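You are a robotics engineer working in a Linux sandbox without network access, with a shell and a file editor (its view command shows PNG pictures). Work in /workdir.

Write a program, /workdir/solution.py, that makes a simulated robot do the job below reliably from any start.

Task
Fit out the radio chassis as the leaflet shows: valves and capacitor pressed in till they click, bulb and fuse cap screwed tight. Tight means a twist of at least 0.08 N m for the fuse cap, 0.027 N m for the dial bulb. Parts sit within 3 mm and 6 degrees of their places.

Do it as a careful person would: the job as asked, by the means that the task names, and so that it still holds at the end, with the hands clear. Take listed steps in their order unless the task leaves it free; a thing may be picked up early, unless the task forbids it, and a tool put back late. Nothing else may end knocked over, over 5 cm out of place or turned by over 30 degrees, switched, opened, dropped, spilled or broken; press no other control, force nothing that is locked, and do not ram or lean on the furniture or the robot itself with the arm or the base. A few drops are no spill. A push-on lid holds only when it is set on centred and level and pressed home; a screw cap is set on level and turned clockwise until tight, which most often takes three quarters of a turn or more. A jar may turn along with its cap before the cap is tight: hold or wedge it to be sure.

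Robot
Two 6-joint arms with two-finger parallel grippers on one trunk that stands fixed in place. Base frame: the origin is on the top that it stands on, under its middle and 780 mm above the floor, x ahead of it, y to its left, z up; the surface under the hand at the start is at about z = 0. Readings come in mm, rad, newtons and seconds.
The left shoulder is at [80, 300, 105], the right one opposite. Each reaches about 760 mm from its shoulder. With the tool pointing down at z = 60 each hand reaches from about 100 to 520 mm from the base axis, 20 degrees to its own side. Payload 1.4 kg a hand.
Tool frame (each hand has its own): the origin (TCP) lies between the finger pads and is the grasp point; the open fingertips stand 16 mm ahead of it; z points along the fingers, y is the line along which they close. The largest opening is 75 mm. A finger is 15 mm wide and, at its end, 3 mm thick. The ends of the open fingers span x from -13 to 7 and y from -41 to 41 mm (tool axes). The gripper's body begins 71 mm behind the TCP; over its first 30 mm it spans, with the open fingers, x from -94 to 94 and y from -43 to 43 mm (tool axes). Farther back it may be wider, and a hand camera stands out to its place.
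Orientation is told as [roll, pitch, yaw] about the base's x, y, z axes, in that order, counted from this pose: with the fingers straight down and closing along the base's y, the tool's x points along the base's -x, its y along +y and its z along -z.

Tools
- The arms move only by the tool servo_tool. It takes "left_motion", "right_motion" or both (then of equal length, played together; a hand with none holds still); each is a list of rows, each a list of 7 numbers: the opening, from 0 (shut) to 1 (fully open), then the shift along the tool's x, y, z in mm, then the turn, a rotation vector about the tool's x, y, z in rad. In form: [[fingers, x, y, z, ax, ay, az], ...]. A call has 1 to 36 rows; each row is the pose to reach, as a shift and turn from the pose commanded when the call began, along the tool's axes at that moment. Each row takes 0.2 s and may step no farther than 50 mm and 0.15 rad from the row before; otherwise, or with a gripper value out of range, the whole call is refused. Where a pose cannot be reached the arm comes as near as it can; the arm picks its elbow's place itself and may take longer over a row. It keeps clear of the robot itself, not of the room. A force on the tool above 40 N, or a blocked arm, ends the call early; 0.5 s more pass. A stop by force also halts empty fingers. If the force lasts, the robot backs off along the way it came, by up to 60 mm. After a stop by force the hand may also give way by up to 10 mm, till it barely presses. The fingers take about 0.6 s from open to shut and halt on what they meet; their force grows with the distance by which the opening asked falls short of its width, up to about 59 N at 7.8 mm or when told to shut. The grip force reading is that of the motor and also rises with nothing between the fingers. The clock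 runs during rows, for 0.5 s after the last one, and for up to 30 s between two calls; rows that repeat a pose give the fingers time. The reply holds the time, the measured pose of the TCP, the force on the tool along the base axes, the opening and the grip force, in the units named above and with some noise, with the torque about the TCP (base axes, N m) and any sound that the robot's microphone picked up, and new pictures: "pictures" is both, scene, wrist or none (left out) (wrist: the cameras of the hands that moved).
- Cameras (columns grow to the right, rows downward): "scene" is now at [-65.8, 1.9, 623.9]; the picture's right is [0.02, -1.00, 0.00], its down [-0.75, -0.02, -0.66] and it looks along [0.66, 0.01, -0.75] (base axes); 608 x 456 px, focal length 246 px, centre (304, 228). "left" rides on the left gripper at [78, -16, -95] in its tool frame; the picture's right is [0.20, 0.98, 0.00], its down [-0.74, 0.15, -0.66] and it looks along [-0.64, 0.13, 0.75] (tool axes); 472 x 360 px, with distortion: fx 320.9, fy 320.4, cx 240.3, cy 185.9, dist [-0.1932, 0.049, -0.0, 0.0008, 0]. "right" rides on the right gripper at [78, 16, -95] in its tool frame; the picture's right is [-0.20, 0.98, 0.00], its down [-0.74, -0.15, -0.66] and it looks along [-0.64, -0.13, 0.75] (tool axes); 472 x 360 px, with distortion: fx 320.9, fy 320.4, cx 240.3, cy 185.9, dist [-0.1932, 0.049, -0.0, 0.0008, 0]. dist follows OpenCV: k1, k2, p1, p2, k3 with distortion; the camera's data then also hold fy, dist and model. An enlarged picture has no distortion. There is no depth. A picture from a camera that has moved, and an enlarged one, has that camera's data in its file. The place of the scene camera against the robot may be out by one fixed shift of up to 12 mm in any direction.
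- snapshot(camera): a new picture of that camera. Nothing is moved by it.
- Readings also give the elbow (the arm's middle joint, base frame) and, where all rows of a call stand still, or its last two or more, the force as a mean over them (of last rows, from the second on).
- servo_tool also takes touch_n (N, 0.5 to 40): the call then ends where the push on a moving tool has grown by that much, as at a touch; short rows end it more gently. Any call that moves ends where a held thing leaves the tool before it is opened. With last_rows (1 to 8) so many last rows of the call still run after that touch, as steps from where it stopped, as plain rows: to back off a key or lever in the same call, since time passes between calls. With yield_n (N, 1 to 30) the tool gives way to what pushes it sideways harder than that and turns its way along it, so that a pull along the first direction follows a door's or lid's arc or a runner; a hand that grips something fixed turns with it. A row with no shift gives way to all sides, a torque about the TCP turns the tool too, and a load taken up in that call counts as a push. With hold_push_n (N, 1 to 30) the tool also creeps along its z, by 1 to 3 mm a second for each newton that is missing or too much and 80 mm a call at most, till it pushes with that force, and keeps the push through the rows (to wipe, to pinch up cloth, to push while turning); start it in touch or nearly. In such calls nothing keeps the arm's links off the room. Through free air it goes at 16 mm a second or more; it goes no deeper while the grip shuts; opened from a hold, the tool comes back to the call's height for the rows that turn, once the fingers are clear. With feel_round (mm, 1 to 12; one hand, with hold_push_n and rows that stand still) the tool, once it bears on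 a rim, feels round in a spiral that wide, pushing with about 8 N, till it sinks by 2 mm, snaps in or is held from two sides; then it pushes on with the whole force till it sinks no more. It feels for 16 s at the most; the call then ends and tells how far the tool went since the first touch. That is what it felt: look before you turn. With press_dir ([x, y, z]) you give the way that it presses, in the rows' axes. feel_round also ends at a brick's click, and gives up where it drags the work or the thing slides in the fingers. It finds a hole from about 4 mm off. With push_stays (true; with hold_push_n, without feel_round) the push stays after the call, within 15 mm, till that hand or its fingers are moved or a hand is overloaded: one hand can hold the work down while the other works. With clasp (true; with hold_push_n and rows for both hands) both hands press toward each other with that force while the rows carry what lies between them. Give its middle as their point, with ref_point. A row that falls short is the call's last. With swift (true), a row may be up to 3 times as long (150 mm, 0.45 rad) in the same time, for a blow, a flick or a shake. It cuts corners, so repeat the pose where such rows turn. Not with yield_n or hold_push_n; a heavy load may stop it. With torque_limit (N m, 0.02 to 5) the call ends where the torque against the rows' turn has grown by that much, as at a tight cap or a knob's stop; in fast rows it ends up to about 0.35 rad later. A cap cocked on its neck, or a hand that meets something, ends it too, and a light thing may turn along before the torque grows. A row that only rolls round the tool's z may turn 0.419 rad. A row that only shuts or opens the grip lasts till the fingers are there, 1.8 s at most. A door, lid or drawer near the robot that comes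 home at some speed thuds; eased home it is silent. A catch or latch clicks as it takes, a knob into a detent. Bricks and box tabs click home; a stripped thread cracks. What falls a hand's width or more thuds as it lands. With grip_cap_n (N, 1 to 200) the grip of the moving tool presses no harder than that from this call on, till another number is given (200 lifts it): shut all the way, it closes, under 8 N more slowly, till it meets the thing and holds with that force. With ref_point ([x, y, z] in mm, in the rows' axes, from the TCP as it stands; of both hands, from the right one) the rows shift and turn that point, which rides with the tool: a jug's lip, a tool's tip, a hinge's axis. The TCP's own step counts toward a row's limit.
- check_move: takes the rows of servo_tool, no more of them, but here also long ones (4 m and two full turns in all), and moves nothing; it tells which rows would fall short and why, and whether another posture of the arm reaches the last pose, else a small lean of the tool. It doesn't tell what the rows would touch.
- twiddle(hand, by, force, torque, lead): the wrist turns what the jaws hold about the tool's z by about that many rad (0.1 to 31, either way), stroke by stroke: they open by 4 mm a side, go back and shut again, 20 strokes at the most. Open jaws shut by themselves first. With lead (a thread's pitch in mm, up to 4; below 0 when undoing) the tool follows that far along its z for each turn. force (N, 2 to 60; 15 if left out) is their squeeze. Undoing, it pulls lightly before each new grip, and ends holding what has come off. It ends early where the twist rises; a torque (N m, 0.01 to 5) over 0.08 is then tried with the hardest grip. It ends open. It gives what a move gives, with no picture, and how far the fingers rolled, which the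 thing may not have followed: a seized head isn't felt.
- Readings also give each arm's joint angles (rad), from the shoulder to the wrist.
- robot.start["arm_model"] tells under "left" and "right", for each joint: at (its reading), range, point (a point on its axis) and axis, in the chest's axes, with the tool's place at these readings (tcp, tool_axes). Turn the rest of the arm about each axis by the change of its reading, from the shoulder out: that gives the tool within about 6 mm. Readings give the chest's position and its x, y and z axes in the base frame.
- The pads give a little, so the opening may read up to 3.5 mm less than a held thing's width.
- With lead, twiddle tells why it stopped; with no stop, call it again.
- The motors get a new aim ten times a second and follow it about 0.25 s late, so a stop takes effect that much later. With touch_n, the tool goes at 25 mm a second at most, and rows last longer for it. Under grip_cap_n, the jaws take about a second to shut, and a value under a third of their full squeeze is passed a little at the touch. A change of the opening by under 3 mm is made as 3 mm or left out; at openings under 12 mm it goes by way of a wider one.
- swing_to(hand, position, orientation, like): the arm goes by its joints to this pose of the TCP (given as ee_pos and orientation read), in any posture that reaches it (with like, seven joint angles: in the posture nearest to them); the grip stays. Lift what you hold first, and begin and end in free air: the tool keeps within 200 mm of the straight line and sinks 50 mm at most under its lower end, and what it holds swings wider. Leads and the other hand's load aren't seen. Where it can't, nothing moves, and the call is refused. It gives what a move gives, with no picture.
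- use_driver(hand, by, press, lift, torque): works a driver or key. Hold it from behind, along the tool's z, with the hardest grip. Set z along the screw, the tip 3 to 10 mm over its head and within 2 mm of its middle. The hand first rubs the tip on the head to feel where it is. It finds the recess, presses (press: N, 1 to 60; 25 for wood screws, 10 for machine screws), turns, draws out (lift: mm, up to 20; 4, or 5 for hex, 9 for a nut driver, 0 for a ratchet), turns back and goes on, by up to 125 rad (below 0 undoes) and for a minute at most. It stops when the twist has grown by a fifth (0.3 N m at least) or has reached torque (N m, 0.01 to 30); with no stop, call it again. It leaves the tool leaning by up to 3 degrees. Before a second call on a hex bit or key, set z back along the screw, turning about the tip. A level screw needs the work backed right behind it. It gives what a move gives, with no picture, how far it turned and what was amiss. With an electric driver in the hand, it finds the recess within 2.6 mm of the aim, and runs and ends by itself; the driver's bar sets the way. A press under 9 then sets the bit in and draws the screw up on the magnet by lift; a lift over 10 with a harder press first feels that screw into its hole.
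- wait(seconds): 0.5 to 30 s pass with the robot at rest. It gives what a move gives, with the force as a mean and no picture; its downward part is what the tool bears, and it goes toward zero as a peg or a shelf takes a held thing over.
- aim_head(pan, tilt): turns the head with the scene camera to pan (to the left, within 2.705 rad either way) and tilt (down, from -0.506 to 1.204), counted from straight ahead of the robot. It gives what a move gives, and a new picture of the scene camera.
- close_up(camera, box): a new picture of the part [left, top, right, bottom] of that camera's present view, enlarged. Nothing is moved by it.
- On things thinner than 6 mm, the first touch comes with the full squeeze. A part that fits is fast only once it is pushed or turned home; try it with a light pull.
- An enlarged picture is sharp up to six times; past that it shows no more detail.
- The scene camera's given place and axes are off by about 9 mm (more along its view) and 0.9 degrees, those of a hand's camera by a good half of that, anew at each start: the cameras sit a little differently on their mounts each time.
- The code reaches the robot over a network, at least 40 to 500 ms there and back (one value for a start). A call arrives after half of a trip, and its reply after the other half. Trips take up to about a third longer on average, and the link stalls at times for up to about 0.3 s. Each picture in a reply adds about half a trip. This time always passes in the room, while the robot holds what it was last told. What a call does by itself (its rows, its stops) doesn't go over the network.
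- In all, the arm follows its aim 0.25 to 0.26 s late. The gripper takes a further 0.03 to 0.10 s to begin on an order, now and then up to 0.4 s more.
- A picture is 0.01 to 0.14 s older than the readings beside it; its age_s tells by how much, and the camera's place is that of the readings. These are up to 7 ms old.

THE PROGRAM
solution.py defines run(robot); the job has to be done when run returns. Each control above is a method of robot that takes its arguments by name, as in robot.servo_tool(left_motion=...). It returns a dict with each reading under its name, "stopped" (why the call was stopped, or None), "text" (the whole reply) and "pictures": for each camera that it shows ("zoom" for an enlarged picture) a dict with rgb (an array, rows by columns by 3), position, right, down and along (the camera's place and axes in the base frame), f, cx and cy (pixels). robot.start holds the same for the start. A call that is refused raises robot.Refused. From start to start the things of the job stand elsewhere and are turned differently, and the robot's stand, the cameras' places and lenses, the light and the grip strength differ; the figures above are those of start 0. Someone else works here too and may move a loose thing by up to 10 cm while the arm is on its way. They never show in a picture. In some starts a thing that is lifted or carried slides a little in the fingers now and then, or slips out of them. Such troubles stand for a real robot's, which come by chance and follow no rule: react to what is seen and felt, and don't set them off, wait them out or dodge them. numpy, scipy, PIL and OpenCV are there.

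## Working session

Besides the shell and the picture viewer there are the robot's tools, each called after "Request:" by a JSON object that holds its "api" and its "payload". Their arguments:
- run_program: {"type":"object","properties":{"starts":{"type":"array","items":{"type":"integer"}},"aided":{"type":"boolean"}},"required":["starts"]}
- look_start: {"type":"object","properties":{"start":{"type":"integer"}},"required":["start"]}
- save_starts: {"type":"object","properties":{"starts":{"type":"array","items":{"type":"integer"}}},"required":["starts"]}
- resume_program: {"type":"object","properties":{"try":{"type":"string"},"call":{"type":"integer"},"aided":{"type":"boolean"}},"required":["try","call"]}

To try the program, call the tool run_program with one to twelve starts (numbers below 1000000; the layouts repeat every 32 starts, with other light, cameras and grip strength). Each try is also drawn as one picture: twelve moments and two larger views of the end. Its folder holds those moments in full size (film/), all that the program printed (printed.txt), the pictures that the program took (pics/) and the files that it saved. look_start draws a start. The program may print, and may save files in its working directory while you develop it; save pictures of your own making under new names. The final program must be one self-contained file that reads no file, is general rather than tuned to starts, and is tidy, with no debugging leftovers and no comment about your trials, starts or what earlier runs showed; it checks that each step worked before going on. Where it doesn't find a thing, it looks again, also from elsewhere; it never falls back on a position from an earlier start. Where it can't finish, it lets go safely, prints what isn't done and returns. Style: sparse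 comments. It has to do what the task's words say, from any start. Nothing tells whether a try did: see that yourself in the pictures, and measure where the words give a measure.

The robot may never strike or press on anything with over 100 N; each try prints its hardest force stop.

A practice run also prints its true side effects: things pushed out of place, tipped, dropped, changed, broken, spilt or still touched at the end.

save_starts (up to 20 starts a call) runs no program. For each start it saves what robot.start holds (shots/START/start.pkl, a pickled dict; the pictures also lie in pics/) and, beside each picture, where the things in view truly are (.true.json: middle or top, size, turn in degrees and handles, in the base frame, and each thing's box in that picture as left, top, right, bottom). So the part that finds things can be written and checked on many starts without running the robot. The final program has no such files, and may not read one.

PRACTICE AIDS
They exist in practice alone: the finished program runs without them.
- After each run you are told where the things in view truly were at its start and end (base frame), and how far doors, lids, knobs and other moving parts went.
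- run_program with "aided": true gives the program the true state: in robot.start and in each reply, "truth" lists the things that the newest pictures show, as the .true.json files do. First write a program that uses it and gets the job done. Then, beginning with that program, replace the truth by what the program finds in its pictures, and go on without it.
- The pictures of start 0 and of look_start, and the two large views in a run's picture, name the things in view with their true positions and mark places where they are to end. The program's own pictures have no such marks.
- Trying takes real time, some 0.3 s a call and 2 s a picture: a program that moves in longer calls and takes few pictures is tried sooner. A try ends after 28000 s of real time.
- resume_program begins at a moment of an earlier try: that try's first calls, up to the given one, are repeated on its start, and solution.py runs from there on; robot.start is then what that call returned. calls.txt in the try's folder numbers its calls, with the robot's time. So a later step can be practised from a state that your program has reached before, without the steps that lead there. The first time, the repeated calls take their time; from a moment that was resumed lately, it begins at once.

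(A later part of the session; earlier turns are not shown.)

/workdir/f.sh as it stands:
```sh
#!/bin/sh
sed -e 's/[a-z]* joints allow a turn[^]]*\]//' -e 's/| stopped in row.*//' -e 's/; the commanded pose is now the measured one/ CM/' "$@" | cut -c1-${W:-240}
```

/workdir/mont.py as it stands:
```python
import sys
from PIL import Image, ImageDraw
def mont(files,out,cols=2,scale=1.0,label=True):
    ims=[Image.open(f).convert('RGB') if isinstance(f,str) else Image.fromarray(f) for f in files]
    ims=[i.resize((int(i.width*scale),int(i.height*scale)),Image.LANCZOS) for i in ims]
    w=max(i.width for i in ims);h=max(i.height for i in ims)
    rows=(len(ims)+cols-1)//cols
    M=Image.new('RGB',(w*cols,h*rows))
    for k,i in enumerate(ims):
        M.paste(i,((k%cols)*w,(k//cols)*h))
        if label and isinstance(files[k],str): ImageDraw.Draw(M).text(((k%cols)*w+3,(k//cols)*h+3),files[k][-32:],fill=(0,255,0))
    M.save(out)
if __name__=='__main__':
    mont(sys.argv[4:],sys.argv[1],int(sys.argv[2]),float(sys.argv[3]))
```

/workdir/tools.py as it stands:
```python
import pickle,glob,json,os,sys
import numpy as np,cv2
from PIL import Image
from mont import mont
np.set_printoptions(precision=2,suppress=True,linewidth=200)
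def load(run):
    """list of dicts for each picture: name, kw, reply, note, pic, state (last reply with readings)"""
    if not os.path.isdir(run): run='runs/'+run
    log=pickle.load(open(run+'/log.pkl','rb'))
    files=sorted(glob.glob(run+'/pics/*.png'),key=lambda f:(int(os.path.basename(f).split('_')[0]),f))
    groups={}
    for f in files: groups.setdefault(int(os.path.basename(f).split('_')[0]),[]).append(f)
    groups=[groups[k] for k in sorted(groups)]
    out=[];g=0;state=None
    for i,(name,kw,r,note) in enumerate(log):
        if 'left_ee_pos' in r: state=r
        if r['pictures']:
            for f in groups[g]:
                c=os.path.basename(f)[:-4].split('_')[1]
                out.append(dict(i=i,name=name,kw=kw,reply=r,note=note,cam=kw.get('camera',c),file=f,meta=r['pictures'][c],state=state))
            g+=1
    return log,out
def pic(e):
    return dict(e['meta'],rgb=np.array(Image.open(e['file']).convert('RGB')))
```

```bash
cd /workdir && W=230 ./f.sh runs/008_start13/printed.txt
```

```text
left fingers 0.9 [ 0.85 -0.75  0.47] cal [-1.64 -6.67  4.08] [ 0.07 -0.04 -0.39 -0.39 -0.61 -0.03 -0.56 -3.95  2.07] [ 6.63 -0.43 11.03]
right fingers 0.89 [-0.42 -1.83  0.87] cal [4.44 3.13 3.35] [-0.3  -0.29 -0.32 -0.32 -0.64  0.29  0.79 -0.92 -2.35] [-1.9  -0.86 15.27]
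screening can 0.77 [-0.51  0.3   1.75] [ 0.01 -0.    1.  ]
screening can 0.76 [-0.33  0.9   1.28] [0.01 0.   1.  ]
screening can 0.7 [ 0.16 -1.11  0.79] [0.01 0.   1.  ]
silver coil 0.87 [ 2.3   1.57 -0.61] [ 0.99 -0.15 -0.01]
copper coil 0.73 [-0.34 -1.5   0.02] [-0.81  0.59  0.  ]
fuse 0.76 [ 0.29 -1.05  0.07] [-0.01  0.01  1.  ]
small valve 0.67 [ 2.06  1.27 -0.14] [-0.88 -0.06 -0.48]
small valve 0.64 [-0.37  1.17  0.22] [-0.9  -0.4  -0.19]
large valve 0.58 [ 1.47  1.28 -0.47] [-0.01 -0.    1.  ]
red valve 0.77 [ 1.66 -1.44 -0.96] [-0.01  0.    1.  ]
capacitor 0.87 [-0.7  -1.71  1.42] [ 0.04 -0.98 -0.2 ]
fuse cap 0.89 [ 0.51 -2.65 -1.19] [-0.01  0.02  1.  ]
bulb 0.9 [ 0.37 -1.82  0.09] [0.98 0.19 0.01]
small valve 0.57 [0.13 2.51 0.28] [-0.56 -0.83 -0.01]
bulb NO PLAN
fuse right cost 2.9 tilt 20 to [  45.7  -135.95   57.5 ] [0. 0. 1.]
  pre 0.8 [-0.38 -0.19 -0.34] [ 0.25 -0.22  0.  ]
  [at] t=71.6 stop=None F=[1.0, 1.6, 0.7] M=[-0.06, 0.0, -0.06] open=27.1 grip=0.0 T=[ -72.14 -197.24   48.9 ] 
  [shut] t=72.7 stop=None F=[1.2, 2.7, 1.8] M=[-0.04, -0.02, -0.05] open=11.5 grip=54.2 T=[ -72.64 -196.93   48.5 ] 
  [lifted] t=74.4 stop=None F=[0.2, 0.4, -2.9] M=[0.04, -0.05, 0.0] open=11.5 grip=54.5 T=[ -71.7  -196.45   76.9 ] 
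  in hand 0.73 foot moved [-0.71 -0.62 -0.2 ] axis [-0.33  0.   -0.95] 0.9386768606322566
  high chassis 0.87 tool err [1.55 0.9  0.67] part 0.78 slid [-0.15 -0.04  0.26] 0.9 deg FOOT [ 1.8   1.69 39.04] [ 0.01 -0.01] F [-6.0, -3.2, -2.9]
  hover chassis 0.84 tool err [ 1.32 -0.78 -0.61] part 0.76 slid [ 0.35  0.29 -0.17] 1.3 deg FOOT [-0.9  -1.12 20.16] [ 0.03 -0.  ] F [6.0, 4.1, 2.4]
   settled [ 0.13  0.16 20.48] 81.1
  down chassis 0.84 tool err [ 1.45 -1.29  0.55] part 0.77 slid [-0.07 -0.04  0.13] 0.4 deg FOOT [ 0.32 -0.68 18.46] [-0.   -0.01] F [3.9, 2.6, 6.8]
  hover chassis 0.85 tool err [ 1.56 -1.34  0.16] part 0.78 slid [-0.05 -0.07  0.14] 0.2 deg FOOT [ 1.47  0.   24.02] [-0.   -0.01] F [-4.8, -3.4, -3.1]
   settled [-0.21  0.08 20.61] 90.4
  down chassis 0.83 tool err [ 0.9  -0.95  0.74] part 0.76 slid [-0.02 -0.09  0.12] 0.3 deg FOOT [-0.66  0.18 18.51] [-0.01 -0.  ] F [3.2, 1.9, 8.8]
  hover chassis 0.84 tool err [ 1.31 -1.43  0.26] part 0.78 slid [ 0.03 -0.    0.1 ] 0.2 deg FOOT [ 0.26  0.76 22.6 ] [-0.01 -0.  ] F [-1.4, -0.9, -1.2]
   settled [-0.41 -0.71 19.62] 102.9
  down chassis 0.83 tool err [ 1.35 -1.23 -0.01] part 0.70 slid [ 0.43  0.07 -0.24] 0.9 deg FOOT [ 0.77  0.55 14.38] [0.01 0.  ] F [4.3, 3.5, 4.1]
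  bottom chassis 0.82 tool err [ 1.36 -1.37  0.95] part 0.41 slid [ 0.08 -0.38  0.12] 1.1 deg FOOT [1.15 0.38 3.43] [0.   0.02] F [2.0, 0.7, 9.6]
  [open] t=110.2 stop=None F=[1.6, 0.6, 1.9] M=[-0.04, 0.03, 0.02] open=21.4 grip=0.1 T=[  40.04 -135.65  100.23] 
  END 0.59 [0.93 0.03 4.05] [-0.05  0.02]
fuse cap right cost 1.7 tilt 20 to [  45.7  -135.95   69.5 ] [0. 0. 1.]
  pre 0.91 [0.34 3.09 0.02] [-0.2   0.02 -0.  ]
  [at] t=122.0 stop=None F=[3.9, -0.5, 0.5] M=[-0.02, 0.04, -0.01] open=40.5 grip=0.0 T=[ -60.97 -400.99   29.23] 
  [shut] t=123.0 stop=None F=[-1.7, -0.4, -0.4] M=[-0.01, -0.01, -0.01] open=25.8 grip=54.6 T=[ -60.28 -400.41   30.02] 
  [lifted] t=124.7 stop=None F=[-2.3, 0.4, -2.2] M=[0.0, -0.04, 0.02] open=25.8 grip=55.0 T=[ -59.81 -400.24   60.04] 
  in hand 0.86 foot moved [-0.96  0.58 -0.97] axis [-0.34  0.   -0.94] 0.2277179030843122
  high chassis 0.85 tool err [ 1.44 -1.17  0.38] part 0.82 slid [-0.18  0.1   0.34] 0.1 deg FOOT [ 1.45 -1.87 47.37] [-0.01 -0.  ] F [0.2, 0.1, 1.9]
  hover chassis 0.85 tool err [ 1.1  -1.21 -0.57] part 0.80 slid [ 0.07 -0.   -0.16] 0.0 deg FOOT [ 0.04 -1.67 19.44] [0.   0.01] F [3.3, 2.2, 1.9]
   settled [ 0.18 -0.15 20.51] 133.9
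  down chassis 0.85 tool err [ 1.26 -1.23 -0.04] part 0.80 slid [-0.01  0.03 -0.03] 0.2 deg FOOT [ 0.4   0.82 17.87] [-0.   -0.01] F [2.7, 1.0, 5.1]
  hover chassis 0.84 tool err [ 0.95 -0.62 -0.32] part 0.78 slid [0.08 0.02 0.01] 0.1 deg FOOT [ 1.62  1.6  23.25] [-0.01 -0.01] F [-4.5, -2.6, -1.9]
   settled [-0.18  0.6  21.76] 146.3
  down chassis 0.84 tool err [ 0.78 -0.1  -0.03] part 0.80 slid [-0.08 -0.02 -0.  ] 0.2 deg FOOT [ 0.24  0.23 17.9 ] [-0.01 -0.  ] F [4.2, 3.1, 7.4]
  hover chassis 0.84 tool err [ 1.06 -1.11 -0.26] part 0.80 slid [ 0.05 -0.02  0.  ] 0.1 deg FOOT [ 0.77  0.59 23.21] [-0.01 -0.  ] F [-4.3, -3.7, -3.0]
   settled [-0.01 -0.38 20.43] 158.8
  down chassis 0.85 tool err [ 1.29 -0.21  0.43] part 0.79 slid [-0.11 -0.2   0.06] 1.0 deg FOOT [ 1.93  1.21 17.98] [-0.03 -0.01] F [3.0, 1.9, 8.6]
  hover chassis 0.85 tool err [ 1.17 -0.4  -0.13] part 0.79 slid [0.05 0.04 0.03] 0.1 deg FOOT [ 1.46  0.96 23.19] [-0.03 -0.01] F [-5.4, -4.0, -2.9]
   settled [ 0.15  0.7  19.91] 171.3
  down chassis 0.86 tool err [ 1.34 -0.08  0.56] part 0.78 slid [-0.43 -0.05  0.16] 1.1 deg FOOT [ 2.44  1.67 17.98] [-0.03 -0.02] F [4.4, 1.8, 8.5]
NOT IN
  bottom chassis 0.85 tool err [ 1.47 -0.35 -0.11] part 0.79 slid [ 0.28  0.02 -0.12] 0.6 deg FOOT [ 1.34  0.78 15.83] [-0.02 -0.01] F [6.8, 3.0, 7.2]
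  [open] t=178.9 stop=None F=[-0.6, -0.3, 0.5] M=[-0.02, 0.01, -0.02] open=34.7 grip=0.1 T=[  41.63 -137.03  104.01] 
regrasp [[inf]] [ 0.51  0.99  0.47  1.69 -0.01  0.51]
  [twiddle] t=189.6 stop=the jaws are shut, and hold nothing F=[6.4, 3.4, 3.5] M=[-0.06, 0.03, 0.01] open=0.0 grip=0.1 T=[  42.93 -136.76  124.2 ] fingers rolled: 0.0 | strokes: 0 | stopped: the jaws are shut, and hold nothing
   part 0.96 [ 0.63  0.08 15.98] [-0.01  0.  ] [('fuse cap', [435.0, -65.0, 90.0], -112.0, 0)]
  [twiddle] t=192.5 stop=the jaws are shut, and hold nothing F=[4.9, 2.9, 3.5] M=[-0.07, 0.02, -0.03] open=0.0 grip=0.0 T=[  42.93 -136.76  124.2 ] fingers rolled: 0.0 | strokes: 0 | stopped: the jaws are shut, and hold nothing
   part 0.95 [ 0.63  0.08 16.03] [-0.01  0.  ] [('fuse cap', [434.0, -65.0, 90.0], -112.0, 0)]
  [twiddle] t=195.4 stop=the jaws are shut, and hold nothing F=[4.0, 2.2, 2.2] M=[-0.01, 0.02, 0.06] open=0.0 grip=0.1 T=[  42.83 -136.76  124.2 ] fingers rolled: 0.0 | strokes: 0 | stopped: the jaws are shut, and hold nothing
   part 0.96 [ 0.65  0.07 16.01] [-0.01  0.  ] [('fuse cap', [434.0, -65.0, 90.0], -112.0, 0)]
  END 0.9 [ 0.45 -0.31 16.12] [-0.02  0.  ]
capacitor right cost 1.9 tilt -90 to [-262.04   -8.96   15.05] [ 0.71 -0.71  0.  ]
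  pre 0.84 [2.87 0.54 0.58] [-0.3   0.04 -0.23]
  [at] t=213.8 stop=None F=[1.6, 0.2, 0.4] M=[0.0, 0.04, 0.01] open=43.9 grip=0.0 T=[  39.08 -403.68   25.44] 
  [shut] t=215.4 stop=None F=[-3.2, 0.4, 0.2] M=[-0.01, -0.04, -0.02] open=29.0 grip=54.5 T=[  38.87 -403.59   25.53] 
  [lifted] t=217.1 stop=None F=[0.5, -0.7, -2.1] M=[0.0, 0.0, -0.03] open=29.0 grip=54.7 T=[  39.33 -403.38   53.16] 
  in hand 0.87 foot moved [ 1.15  0.48 -0.87] axis [ 1.   -0.01  0.  ] 0.4678726755774213
  in hand 0.83 foot moved [0.11 0.28 0.21] axis [ 1.   -0.01 -0.  ] 0.3494820576240815
  [down] t=226.0 stop=None F=[0.8, 3.4, 14.3] M=[0.13, 0.37, 0.04] open=29.0 grip=54.6 T=[-230.26  -41.43   21.81] 
  [open] t=227.5 stop=None F=[0.0, 4.6, 10.3] M=[-0.18, 0.29, -0.06] open=37.7 grip=0.0 T=[-229.47  -42.07   19.93] 
capacitor right cost 1.6 tilt -48 to [-270.  -66.    0.] [0. 0. 1.]
  pre 0.89 [-0.54  1.6   2.28] [ 0.56  0.56 -0.58]
  [at] t=235.6 stop=None F=[-3.2, -4.9, 0.7] M=[0.01, 0.07, 0.08] open=43.9 grip=0.1 T=[-225.02  -44.84   24.33] 
  [shut] t=236.7 stop=None F=[2.1, 2.1, 1.8] M=[-0.14, -0.02, -0.03] open=28.8 grip=55.0 T=[-224.42  -44.73   23.75] 
  [lifted] t=238.4 stop=None F=[1.5, -0.4, -2.1] M=[0.04, 0.0, 0.03] open=28.8 grip=55.4 T=[-224.46  -45.5    52.3 ] 
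  in hand 0.87 foot moved [-1.4  -0.67  1.17] axis [ 0.74 -0.01 -0.67] 0.21213633090861067
  in hand 0.83 foot moved [ 1.1 -1.   1.7] axis [ 0.72  0.01 -0.69] 1.882038161036475
  [down] t=249.1 stop=None F=[1.1, 0.0, 6.5] M=[-0.15, -0.05, 0.01] open=28.8 grip=55.0 T=[-264.62  -68.49   59.53] 
  [open] t=251.0 stop=None F=[-0.1, -0.3, 1.7] M=[-0.02, -0.01, 0.03] open=38.9 grip=0.1 T=[-264.61  -68.57   60.04] 
capacitor right cost 0.6 tilt 30 to [ 40.65 -18.2   57.5 ] [0. 0. 1.]
  pre 0.78 [3.2  0.13 2.36] [-0.07  0.6   0.  ]
  [at] t=262.1 stop=None F=[0.1, -1.7, 1.5] M=[-0.02, 0.01, 0.03] open=43.7 grip=0.0 T=[-266.37  -67.83   55.95] 
  [shut] t=263.2 stop=None F=[-0.9, -4.4, 0.0] M=[0.02, -0.01, 0.08] open=29.0 grip=54.9 T=[-266.84  -67.65   55.65] 
  [lifted] t=264.9 stop=None F=[0.0, -0.1, -3.5] M=[0.08, -0.04, 0.02] open=29.0 grip=55.2 T=[-266.24  -67.56   83.83] 
  in hand 0.85 foot moved [-0.07  0.41 -0.61] axis [-0.49 -0.   -0.87] 0.4362186863977451
  high chassis 0.80 tool err [0.54 0.23 0.69] part 0.82 slid [0.15 0.02 0.07] 0.3 deg FOOT [ 0.44 -0.92 27.56] [-0.01 -0.  ] F [-5.8, -5.9, -3.1]
  hover chassis 0.78 tool err [ 0.97 -0.58  0.42] part 0.82 slid [ 0.08  0.   -0.11] 0.0 deg FOOT [ 0.14 -0.66 11.69] [0. 0.] F [-4.9, -5.1, -2.8]
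   settled [-1.13 -0.58  7.97] 279.5
  down chassis 0.77 tool err [ 1.3  -0.57 -0.66] part 0.75 slid [-1.71 -0.35  1.11] 1.2 deg FOOT [0.92 1.12 1.03] [-0.02 -0.01] F [5.6, 3.9, 3.0]
  bottom chassis 0.78 tool err [ 0.87 -0.32  0.07] part 0.75 slid [-0.2   0.05  0.14] 0.1 deg FOOT [1.11 1.33 0.95] [-0.02 -0.01] F [5.4, 4.0, 5.4]
  [push 12] t=286.0 stop=None F=[1.0, 0.2, 13.6] M=[-0.24, 0.3, 0.04] open=29.0 grip=55.2 T=[ 37.54 -18.85 109.46] 
  [push 18] t=288.3 stop=None F=[-2.8, -3.3, 19.7] M=[-0.29, 0.28, 0.03] open=29.0 grip=55.2 T=[ 37.61 -19.29 107.73] 
  [push 24] t=290.6 stop=None F=[-5.5, -6.6, 22.9] M=[-0.21, 0.23, 0.01] open=29.0 grip=55.4 T=[ 37.8  -18.95 105.48]  | heard: snap
  [relax] t=292.8 stop=None F=[-4.9, -5.1, 5.1] M=[0.11, -0.01, 0.04] open=29.0 grip=55.2 T=[ 38.14 -18.66 108.78] 
  seated chassis 0.77 tool err [ 1.18 -0.72  1.3 ] part 0.70 slid [-0.39  0.01  0.2 ] 0.2 deg FOOT [ 1.95  1.62 -0.32] [-0.02 -0.02] F [-4.9, -5.1, 5.1]
  [open] t=295.4 stop=None F=[2.8, 2.2, 2.3] M=[0.0, 0.01, -0.01] open=38.0 grip=0.0 T=[ 37.83 -19.15 109.29] 
  END 0.76 [ 0.95 -0.03  0.62] [-0.03 -0.  ]
small valve left cost 1.7 tilt -90 to [-259.92   11.08   10.7 ] [0.71 0.71 0.  ]
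  pre 0.67 [-2.41  0.93  0.24] [ 0.09 -0.2  -0.01]
  [at] t=309.1 stop=None F=[-0.5, -1.5, -2.2] M=[-0.02, -0.02, 0.05] open=35.0 grip=0.0 T=[-146.09  270.28   23.52] 
  [shut] t=310.2 stop=None F=[0.3, 0.0, -0.2] M=[-0.05, -0.04, 0.02] open=20.5 grip=55.4 T=[-145.37  270.38   24.24] 
  [lifted] t=311.9 stop=None F=[1.5, 1.5, -1.8] M=[-0.03, -0.05, 0.0] open=20.5 grip=55.0 T=[-145.23  270.13   54.07] 
  in hand 0.53 foot moved [ 0.04 -0.4  -1.67] axis [1.   0.01 0.  ] 0.5223165885666363
Traceback (most recent call last):
  File "solution.py", line 999, in run
    J.do(min(ps,key=lambda p:abs(p['T'][1,3]-200)),name)
    ~~~~^^^^^^^^^^^^^^^^^^^^^^^^^^^^^^^^^^^^^^^^^^^^^^^^
  File "solution.py", line 970, in do
    self.go(A,at(25),(kind,H),p);H=self.in_hand(A,kind,H);A.glide(at(4));A.glide(at(-1.5),step=2.5);self.tell(A,'down')
    ~~~~~~~^^^^^^^^^^^^^^^^^^^^^
  File "<string>", line 51, in go
AssertionError: no route
```

```bash
cd /workdir && python3 mont.py tmp/m.png 4 0.9 runs/008_start3/d00{3,4,5,6,7}*.png runs/008_start3/d01{0,2,9}*.png runs/008_start3/d02{0,1,2,3}*.png && echo ok
```

```text
ok
```

View /workdir/tmp/m.png

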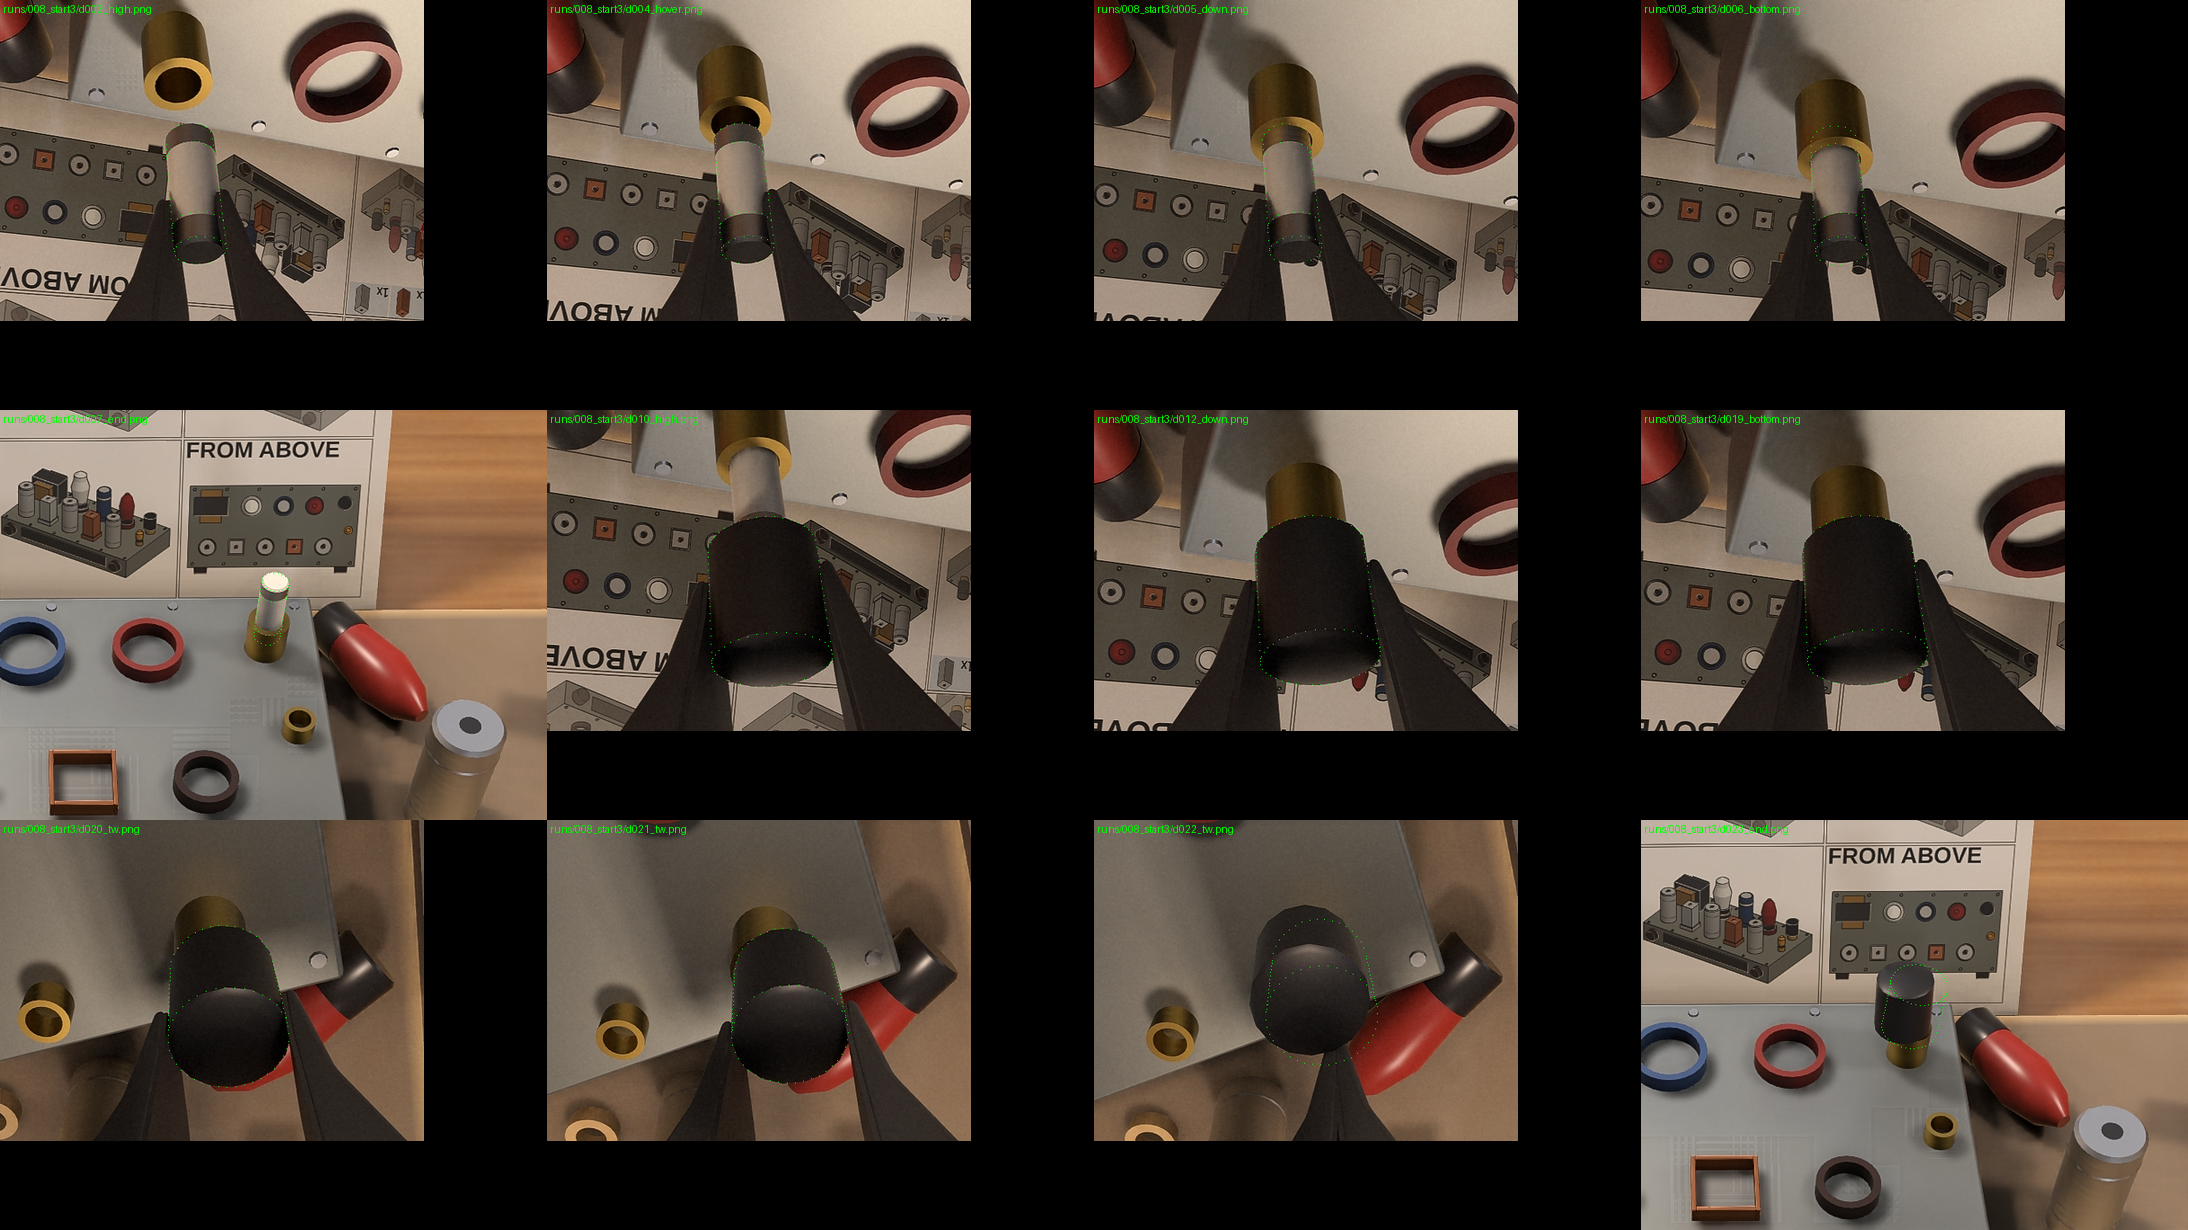

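View /workdir/runs/008_start13/film.png

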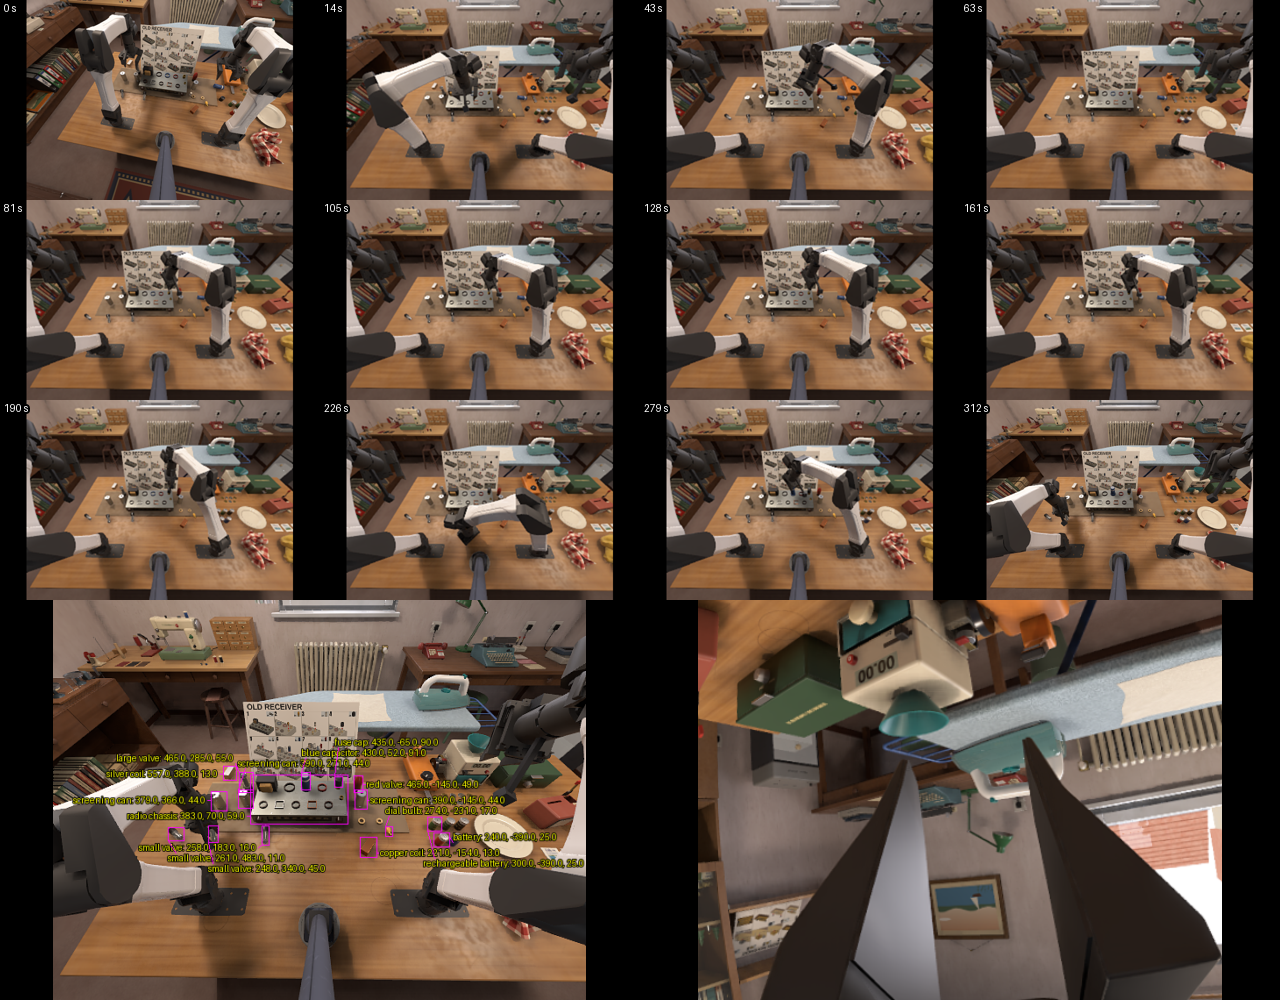

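```bash
cd /workdir && cat > tmp/a.py <<'E'
from tools import *
for r in ('008_start3','008_start13'):
    log=pickle.load(open('runs/'+r+'/log.pkl','rb'));last={}
    for i,(n,kw,rep,_) in enumerate(log):
        for o in rep.get('truth') or []:
            if o['name'] in('fuse cartridge','fuse cap','radio chassis'):
                v=(tuple(o['centre']),o.get('yaw'),o.get('tilt'))
                if last.get(o['name'])!=v: print(r,i,o['name'],v)
                last[o['name']]=v
print(log[0][2]['truth'][:3]); print(log[0][2].keys())
E
PYTHONPATH=. python3 tmp/a.py | cut -c1-900; python3 -c "
import pickle;s=pickle.load(open('/workdir/shots/0/start.pkl','rb'));print(s['arm_model']['right'])"
```

```text
{'at': [0.00349, 0.43232, 0.0, 1.27252, 1.43623, 1.56556, 0.00506], 'range': [[-2.58309, 3.01942], [-1.53589, 2.05949], [0.0, 0.0], [0.03491, 3.05433], [-1.53589, 1.53589], [0.03491, 3.10669], [-2.05949, 2.05949]], 'point': [[60.0, -300.0, -40.9], [80.0, -299.9, 0.0], [80.0, -299.9, 0.0], [190.6, -299.5, 239.7], [441.4, -298.6, 266.4], [481.0, -298.5, 192.4], [441.5, -298.5, 157.1]], 'axis': [[0.0, 0.0, 1.0], [-0.0036, 1.0, 0.0], [0.0, 0.0, 0.0], [-0.0036, 1.0, 0.0], [-0.0036, 1.0, 0.0], [-1.0, -0.0036, -0.0005], [0.0005, 0.0052, -1.0]], 'slides': [False, False, False, False, False, False, False], 'tcp': [397.6, -297.7, 26.1], 'tool_axes': [[-1.0, 0.0015, -0.0004], [0.0015, 1.0, 0.0052], [0.0005, 0.0052, -1.0]]}Traceback (most recent call last):
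  File "/workdir/tmp/a.py", line 1, in <module>
    from tools import *
  File "/workdir/tools.py", line 2, in <module>
    import numpy as np,cv2
ModuleNotFoundError: No module named 'cv2'
```

View /workdir/start0/pics/000_scene.png

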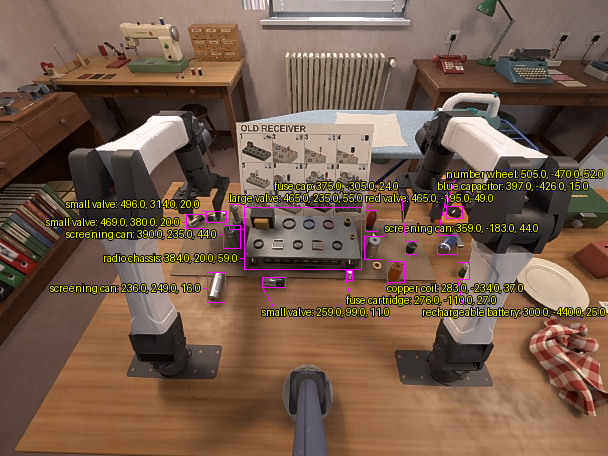

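```bash
cd /workdir && cat > py <<'E'
#!/bin/sh
cd /workdir; OMP_NUM_THREADS=1 OPENBLAS_NUM_THREADS=1 PYTHONPATH=/workdir:$PYTHONPATH exec python3 "$@"
E
chmod +x py; ./py tmp/a.py | cut -c1-1200
```

```text
008_start3 0 radio chassis ((384.0, 20.0, 59.0), -90.0, 0)
008_start3 0 fuse cartridge ((276.0, -166.0, 27.0), -63.0, 0)
008_start3 0 fuse cap ((352.0, -309.0, 24.0), -168.0, 0)
008_start3 53 fuse cartridge ((277.0, -167.0, 27.0), -63.0, 1)
008_start3 54 fuse cartridge ((278.0, -167.0, 57.0), -63.0, 1)
008_start3 56 fuse cartridge ((434.0, -114.0, 116.0), -62.0, 1)
008_start3 59 fuse cartridge ((436.0, -115.0, 100.0), -62.0, 2)
008_start3 62 fuse cartridge ((435.0, -117.0, 95.0), -62.0, 3)
008_start3 63 fuse cartridge ((436.0, -116.0, 99.0), -63.0, 2)
008_start3 64 fuse cartridge ((433.0, -116.0, 95.0), -63.0, 3)
008_start3 65 fuse cartridge ((434.0, -116.0, 98.0), -62.0, 2)
008_start3 66 fuse cartridge ((434.0, -116.0, 96.0), -62.0, 2)
008_start3 67 fuse cartridge ((436.0, -115.0, 93.0), -62.0, 2)
008_start3 70 fuse cartridge ((436.0, -115.0, 86.0), -62.0, 1)
008_start3 81 fuse cap ((352.0, -308.0, 24.0), -168.0, 0)
008_start3 82 fuse cap ((354.0, -309.0, 53.0), -168.0, 0)
008_start3 84 fuse cap ((434.0, -116.0, 121.0), -138.0, 2)
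008_start3 87 fuse cap ((434.0, -117.0, 95.0), -138.0, 1)
008_start3 90 fuse cap ((433.0, -115.0, 93.0), -138.0, 1)
008_start3 91 fuse cap ((434.0, -116.0, 97.0), -138.0, 1)
008_start3 92 fuse cap ((434.0, -115.0, 94.0), -138.0, 1)
008_start3 93 fuse cap ((433.0, -115.0, 95.0), -138.0, 1)
008_start3 94 fuse cap ((434.0, -115.0, 96.0), -138.0, 1)
008_start3 95 fuse cap ((434.0, -115.0, 93.0), -138.0, 1)
008_start3 98 fuse cap ((435.0, -115.0, 99.0), -138.0, 1)
008_start3 101 fuse cap ((433.0, -117.0, 93.0), -138.0, 2)
008_start3 102 fuse cap ((434.0, -116.0, 94.0), -138.0, 2)
008_start3 103 fuse cap ((433.0, -115.0, 96.0), -138.0, 1)
008_start3 104 fuse cap ((434.0, -115.0, 93.0), -138.0, 1)
008_start3 107 fuse cap ((435.0, -114.0, 98.0), -138.0, 1)
008_start3 110 fuse cap ((432.0, -116.0, 95.0), -138.0, 2)
008_start3 111 fuse cap ((433.0, -115.0, 94.0), -138.0, 1)
008_start3 112 fuse cartridge ((436.0, -115.0, 86.0), -63.0, 1)
008_start3 112 fuse cap ((434.0, -115.0, 95.0), -138.0, 1)
008_start3 113 fuse cap ((433.0, -115.0, 95.0), -138.0, 2)
008_start3 114 fuse cap ((434.0, -115.0, 95.0), -138.0, 1)
008_start3 115 fuse cartridge ((436.0, -115.0, 86.0), -62.0, 1)
008_start3 115 fuse cap ((435.0, -115.0, 93.0), -138.0, 1)
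008_start3 118 fuse cap ((436.0, -115.0, 99.0), -138.0, 1)
008_start3 119 fuse cap ((436.0, -114.0, 99.0), -138.0, 1)
008_start3 121 fuse cap ((433.0, -117.0, 93.0), -138.0, 2)
008_start3 122 fuse cap ((434.0, -116.0, 94.0), -138.0, 1)
008_start3 123 fuse cap ((433.0, -115.0, 96.0), -138.0, 1)
008_start3 124 fuse cap ((435.0, -115.0, 97.0), -138.0, 1)
008_start3 125 fuse cap ((433.0, -115.0, 93.0), -138.0, 1)
008_start3 126 fuse cartridge ((436.0, -115.0, 86.0), -63.0, 1)
008_start3 129 fuse cap ((434.0, -115.0, 95.0), -138.0, 1)
008_start3 130 fuse cap ((433.0, -115.0, 93.0), -138.0, 1)
008_start3 139 fuse cap ((437.0, -118.0, 93.0), 147.0, 1)
008_start3 142 fuse cap ((439.0, -117.0, 94.0), 151.0, 1)
008_start3 145 fuse cartridge ((436.0, -114.0, 86.0), -63.0, 5)
008_start3 145 fuse cap ((437.0, -110.0, 92.0), -135.0, 5)
008_start3 148 fuse cap ((437.0, -110.0, 92.0), -145.0, 5)
008_start13 0 radio chassis ((384.0, 70.0, 59.0), -90.0, 0)
008_start13 0 fuse cartridge ((322.0, -124.0, 27.0), -39.0, 0)
008_start13 0 fuse cap ((333.0, -334.0, 15.0), -166.0, 0)
008_start13 53 fuse cartridge ((322.0, -125.0, 27.0), -38.0, 1)
008_start13 54 fuse cartridge ((324.0, -125.0, 56.0), -38.0, 1)
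008_start13 56 fuse cartridge ((436.0, -64.0, 115.0), -24.0, 1)
008_start13 59 fuse cartridge ((434.0, -66.0, 97.0), -24.0, 2)
008_start13 62 fuse cartridge ((435.0, -66.0, 97.0), -23.0, 1)
008_start13 63 fuse cartridge ((434.0, -66.0, 95.0), -23.0, 1)
008_start13 66 fuse cartridge ((435.0, -65.0, 101.0), -23.0, 1)
008_start13 69 fuse cartridge ((434.0, -66.0, 98.0), -23.0, 2)
008_start13 70 fuse cartridge ((433.0, -65.0, 96.0), -24.0, 1)
008_start13 71 fuse cartridge ((433.0, -65.0, 96.0), -23.0, 1)
008_start13 72 fuse cartridge ((433.0, -65.0, 95.0), -23.0, 2)
008_start13 75 fuse cartridge ((434.0, -65.0, 99.0), -23.0, 2)
008_start13 78 fuse cartridge ((433.0, -66.0, 97.0), -23.0, 2)
008_start13 79 fuse cartridge ((434.0, -65.0, 98.0), -24.0, 1)
008_start13 80 fuse cartridge ((434.0, -65.0, 96.0), -24.0, 1)
008_start13 81 fuse cartridge ((435.0, -65.0, 98.0), -24.0, 1)
008_start13 82 fuse cartridge ((433.0, -66.0, 96.0), -24.0, 2)
008_start13 83 fuse cartridge ((435.0, -65.0, 91.0), -24.0, 2)
008_start13 86 fuse cartridge ((435.0, -65.0, 80.0), -24.0, 2)
008_start13 98 fuse cap ((334.0, -333.0, 46.0), -166.0, 0)
008_start13 100 fuse cap ((435.0, -68.0, 121.0), -106.0, 0)
008_start13 103 fuse cap ((434.0, -67.0, 94.0), -106.0, 1)
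008_start13 106 fuse cap ((434.0, -65.0, 95.0), -105.0, 1)
008_start13 108 fuse cap ((434.0, -65.0, 92.0), -105.0, 1)
008_start13 111 fuse cap ((435.0, -64.0, 97.0), -105.0, 0)
008_start13 114 fuse cap ((433.0, -66.0, 94.0), -106.0, 1)
008_start13 115 fuse cap ((433.0, -66.0, 96.0), -105.0, 1)
008_start13 116 fuse cap ((434.0, -65.0, 95.0), -105.0, 1)
008_start13 117 fuse cap ((433.0, -66.0, 94.0), -106.0, 1)
008_start13 118 fuse cap ((434.0, -66.0, 96.0), -106.0, 1)
008_start13 119 fuse cap ((434.0, -65.0, 92.0), -106.0, 1)
008_start13 122 fuse cap ((435.0, -65.0, 97.0), -106.0, 0)
008_start13 125 fuse cap ((433.0, -67.0, 94.0), -105.0, 2)
008_start13 126 fuse cap ((433.0, -65.0, 94.0), -105.0, 1)
008_start13 127 fuse cap ((434.0, -65.0, 97.0), -106.0, 0)
008_start13 128 fuse cap ((433.0, -65.0, 94.0), -105.0, 1)
008_start13 129 fuse cap ((434.0, -66.0, 94.0), -106.0, 1)
008_start13 130 radio chassis ((383.0, 70.0, 59.0), -90.0, 0)
008_start13 130 fuse cap ((435.0, -65.0, 92.0), -106.0, 1)
008_start13 133 fuse cap ((435.0, -65.0, 97.0), -106.0, 1)
008_start13 136 fuse cap ((433.0, -67.0, 96.0), -106.0, 1)
008_start13 137 fuse cap ((433.0, -67.0, 92.0), -105.0, 1)
008_start13 138 fuse cap ((434.0, -66.0, 95.0), -106.0, 1)
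008_start13 139 fuse cap ((434.0, -66.0, 97.0), -105.0, 1)
008_start13 140 fuse cap ((434.0, -66.0, 94.0), -106.0, 1)
008_start13 141 fuse cap ((436.0, -64.0, 92.0), -106.0, 1)
008_start13 144 fuse cap ((435.0, -65.0, 95.0), -106.0, 1)
008_start13 145 fuse cartridge ((434.0, -65.0, 80.0), -24.0, 2)
008_start13 145 fuse cap ((434.0, -65.0, 90.0), -106.0, 0)
008_start13 148 fuse cap ((435.0, -65.0, 90.0), -108.0, 0)
008_start13 154 fuse cap ((435.0, -65.0, 90.0), -112.0, 0)
008_start13 157 fuse cap ((434.0, -65.0, 90.0), -112.0, 0)
008_start13 163 fuse cap ((434.0, -65.0, 90.0), -103.0, 0)
008_start13 220 fuse cap ((435.0, -65.0, 90.0), -103.0, 0)
008_start13 224 fuse cartridge ((435.0, -65.0, 80.0), -24.0, 2)
[{'name': 'radio chassis', 'centre': [384.0, 70.0, 59.0], 'size': [324.0, 173.0, 100.0], 'yaw': -90.0, 'tilt': 0, 'foot_top_z': [9.0, 109.0]}, {'name': 'screening can', 'centre': [390.0, 271.0, 44.0], 'size': [34.0, 34.0, 70.0], 'yaw': 106.0, 'tilt': 0, 'foot_top_z': [9.0, 79.0]}, {'name': 'screening can', 'centre': [379.0, 366.0, 44.0], 'size': [34.0, 34.0, 70.0], 'yaw': 179.0, 'tilt': 0, 'foot_top_z': [9.0, 79.0]}]
dict_keys(['stopped', 'text', 'time_s', 'left_ee_pos', 'left_orientation', 'left_contact_force', 'left_torque', 'left_opening', 'left_gripper_force', 'left_joint angles', 'left_elbow', 'right_ee_pos', 'right_orientation', 'right_contact_force', 'right_torque', 'right_opening', 'right_gripper_force', 'right_joint angles', 'right_elbow', 'chest position', 'chest axes', 'head pan, tilt', 'truth', 'arm_model', 'pictures'])
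```

```bash
cd /workdir && for s in 0 8; do W=220 ./f.sh runs/007_start$s/printed.txt | awk '/^fuse right/,/end/' ; done; cat > tmp/a.py <<'E'
from tools import *
for r in ('007_start0','007_start8'):
    log=pickle.load(open('runs/'+r+'/log.pkl','rb'));last={}
    for i,(n,kw,rep,_) in enumerate(log):
        for o in rep.get('truth') or []:
            if o['name'] in('fuse cartridge','radio chassis'):
                v=(tuple(o['centre']),o.get('yaw'),o.get('tilt'))
                if last.get(o['name'])!=v: print(r,i,o['name'],v,o['size'])
                last[o['name']]=v
E
./py tmp/a.py
```

```text
fuse right cost 4.9 tilt 20 h 30 [ 0.75 -0.01  2.14  0.75  0.24  0.72] [ 0.44  0.42  1.44  0.94 -0.03 -0.08]
  pre 0.78 [ 0.85  0.29 -0.41] [ 0.01 -0.25  0.  ]
  [at] t=170.4 stop=None F=[2.2, 2.5, 1.3] M=[-0.02, -0.06, 0.0] open=26.9 grip=0.1 T=[-118.06 -129.66   47.11] 
  [shut] t=172.3 stop=None F=[0.4, 0.5, -0.2] M=[0.01, -0.01, 0.0] open=12.1 grip=17.5 T=[-118.96 -129.07   47.42] 
  [lifted] t=174.0 stop=None F=[0.5, 1.7, -2.0] M=[0.03, -0.04, -0.02] open=12.1 grip=17.5 T=[-118.82 -129.97   76.39] 
  in hand 0.82 foot moved [ 0.43  0.81 -0.53] axis [-0.35  0.   -0.94] 0.32287177774809106
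  chassis 0.87 286 [-0.93  0.49 -0.01]
  in hand 0.81 foot moved [-0.93 -0.14  1.38] axis [-0.32  0.01 -0.95] 1.5260475989558957
  over: off [ 0.18  0.51 22.61] [-0.  0.  1.]
  [push 12 3] t=189.6 stop=stopped in row 3 (right hand): it sank and bears again, or is held from two sides CM F=[-1.3, 1.0, 1.7] M=[-0.03, 0.01, -0.03] open=12.2 grip=17.9 T=[  42.46 -136.16  100.01]  | the right tool 
    foot [  46.74 -134.36   59.25] [-0.02 -0.01  1.  ]
  [push 8 None] t=193.2 stop=None F=[-3.6, -2.0, 6.3] M=[0.04, -0.11, 0.02] open=12.2 grip=17.7 T=[  42.14 -136.37   97.64] 
    foot [  46.57 -134.57   56.89] [-0.03 -0.01  1.  ]
  in hand 0.45 foot moved [-0.47  0.61  0.43] axis [-0.33 -0.01 -0.94] 1.3108301241090012
  [open] t=195.5 stop=None F=[-0.9, -0.3, 1.8] M=[0.01, -0.01, 0.01] open=21.2 grip=0.1 T=[  42.07 -137.09   94.3 ] 
  end 0.6 [0.18 0.44 4.76] [-3.52 -0.22 -0.  ]
fuse right cost 3.1 tilt 20 h 30 [ 0.43 -0.17  2.3   0.67  0.06  0.15] [ 0.44  0.43  1.43  0.94 -0.04 -0.08]
  pre 0.81 [ 0.4   0.58 -0.51] [ 0.22 -0.27  0.01]
  [at] t=215.1 stop=None F=[2.4, 2.1, -0.5] M=[0.01, -0.03, 0.02] open=26.7 grip=0.0 T=[-102.19 -216.44   46.51] 
  [shut] t=217.3 stop=None F=[0.0, 0.4, -0.2] M=[0.01, -0.02, 0.01] open=11.9 grip=19.6 T=[-103.28 -216.42   46.47] 
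  [lifted] t=219.3 stop=None F=[-0.2, -0.4, -2.8] M=[0.04, 0.01, 0.01] open=11.9 grip=19.8 T=[-104.63 -216.35   75.75] 
  in hand 0.79 foot moved [-1.23  0.71  1.13] axis [-0.33 -0.01 -0.94] 0.7920275878749578
  chassis 0.85 256 [-0.87  0.94  0.46]
  in hand 0.8 foot moved [-0.38 -0.12  0.7 ] axis [-0.33 -0.01 -0.94] 0.14648126685381652
  over: off [-0.02  0.01 21.92] [ 0. -0.  1.]
  [push 12 3] t=249.8 stop=None F=[1.7, 0.8, 12.3] M=[0.05, -0.04, 0.09] open=11.9 grip=19.8 T=[  43.61 -136.94  101.9 ]  | the right tool went since the first touch: [1.5, 0.8, -6.7]
    foot [  49.41 -133.75   61.38] [-0.04 -0.03  1.  ]
  [push 8 None] t=254.8 stop=None F=[-3.6, -0.9, 9.4] M=[0.1, -0.12, -0.03] open=11.9 grip=19.6 T=[  43.71 -136.94  101.9 ] 
    foot [  49.5  -133.74   61.38] [-0.04 -0.03  1.  ]
  in hand 0.6 foot moved [-0.63 -0.47  0.6 ] axis [-0.36 -0.   -0.93] 1.9298180022513038
  [open] t=259.1 stop=None F=[-1.5, 0.3, 2.1] M=[0.07, -0.02, 0.01] open=20.9 grip=0.1 T=[  38.81 -139.43   97.51] 
  end 0.42 [0.07 0.31 0.19] [-1.92 -0.72  0.  ]
007_start0 0 radio chassis ((384.0, 20.0, 59.0), -90.0, 0) [324.0, 173.0, 100.0]
007_start0 0 fuse cartridge ((276.0, -110.0, 27.0), -15.0, 0) [13.0, 13.0, 36.0]
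007_start0 113 fuse cartridge ((276.0, -110.0, 27.0), -15.0, 1) [13.0, 13.0, 36.0]
007_start0 114 fuse cartridge ((276.0, -110.0, 56.0), -15.0, 1) [13.0, 13.0, 36.0]
007_start0 116 fuse cartridge ((438.0, -115.0, 124.0), 14.0, 1) [13.0, 13.0, 36.0]
007_start0 119 fuse cartridge ((434.0, -116.0, 97.0), 15.0, 2) [13.0, 13.0, 36.0]
007_start0 120 fuse cartridge ((437.0, -114.0, 97.0), 15.0, 2) [13.0, 13.0, 36.0]
007_start0 121 fuse cartridge ((436.0, -114.0, 96.0), 15.0, 2) [13.0, 13.0, 36.0]
007_start0 122 fuse cartridge ((436.0, -116.0, 97.0), 15.0, 2) [13.0, 13.0, 36.0]
007_start0 125 fuse cartridge ((436.0, -115.0, 81.0), 16.0, 4) [13.0, 13.0, 36.0]
007_start0 128 fuse cartridge ((436.0, -115.0, 79.0), 16.0, 3) [13.0, 13.0, 36.0]
007_start8 0 radio chassis ((384.0, 20.0, 59.0), -90.0, 0) [324.0, 173.0, 100.0]
007_start8 0 fuse cartridge ((291.0, -196.0, 27.0), -75.0, 0) [13.0, 13.0, 36.0]
007_start8 110 fuse cartridge ((290.0, -195.0, 56.0), -75.0, 0) [13.0, 13.0, 36.0]
007_start8 112 fuse cartridge ((436.0, -117.0, 122.0), -60.0, 1) [13.0, 13.0, 36.0]
007_start8 114 fuse cartridge ((436.0, -116.0, 122.0), -60.0, 1) [13.0, 13.0, 36.0]
007_start8 115 fuse cartridge ((435.0, -116.0, 98.0), -59.0, 1) [13.0, 13.0, 36.0]
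007_start8 116 fuse cartridge ((436.0, -115.0, 100.0), -59.0, 1) [13.0, 13.0, 36.0]
007_start8 117 fuse cartridge ((435.0, -116.0, 96.0), -60.0, 1) [13.0, 13.0, 36.0]
007_start8 118 fuse cartridge ((435.0, -116.0, 97.0), -60.0, 1) [13.0, 13.0, 36.0]
007_start8 121 fuse cartridge ((437.0, -114.0, 85.0), -61.0, 5) [13.0, 13.0, 36.0]
007_start8 124 fuse cartridge ((437.0, -114.0, 85.0), -60.0, 5) [13.0, 13.0, 36.0]
```

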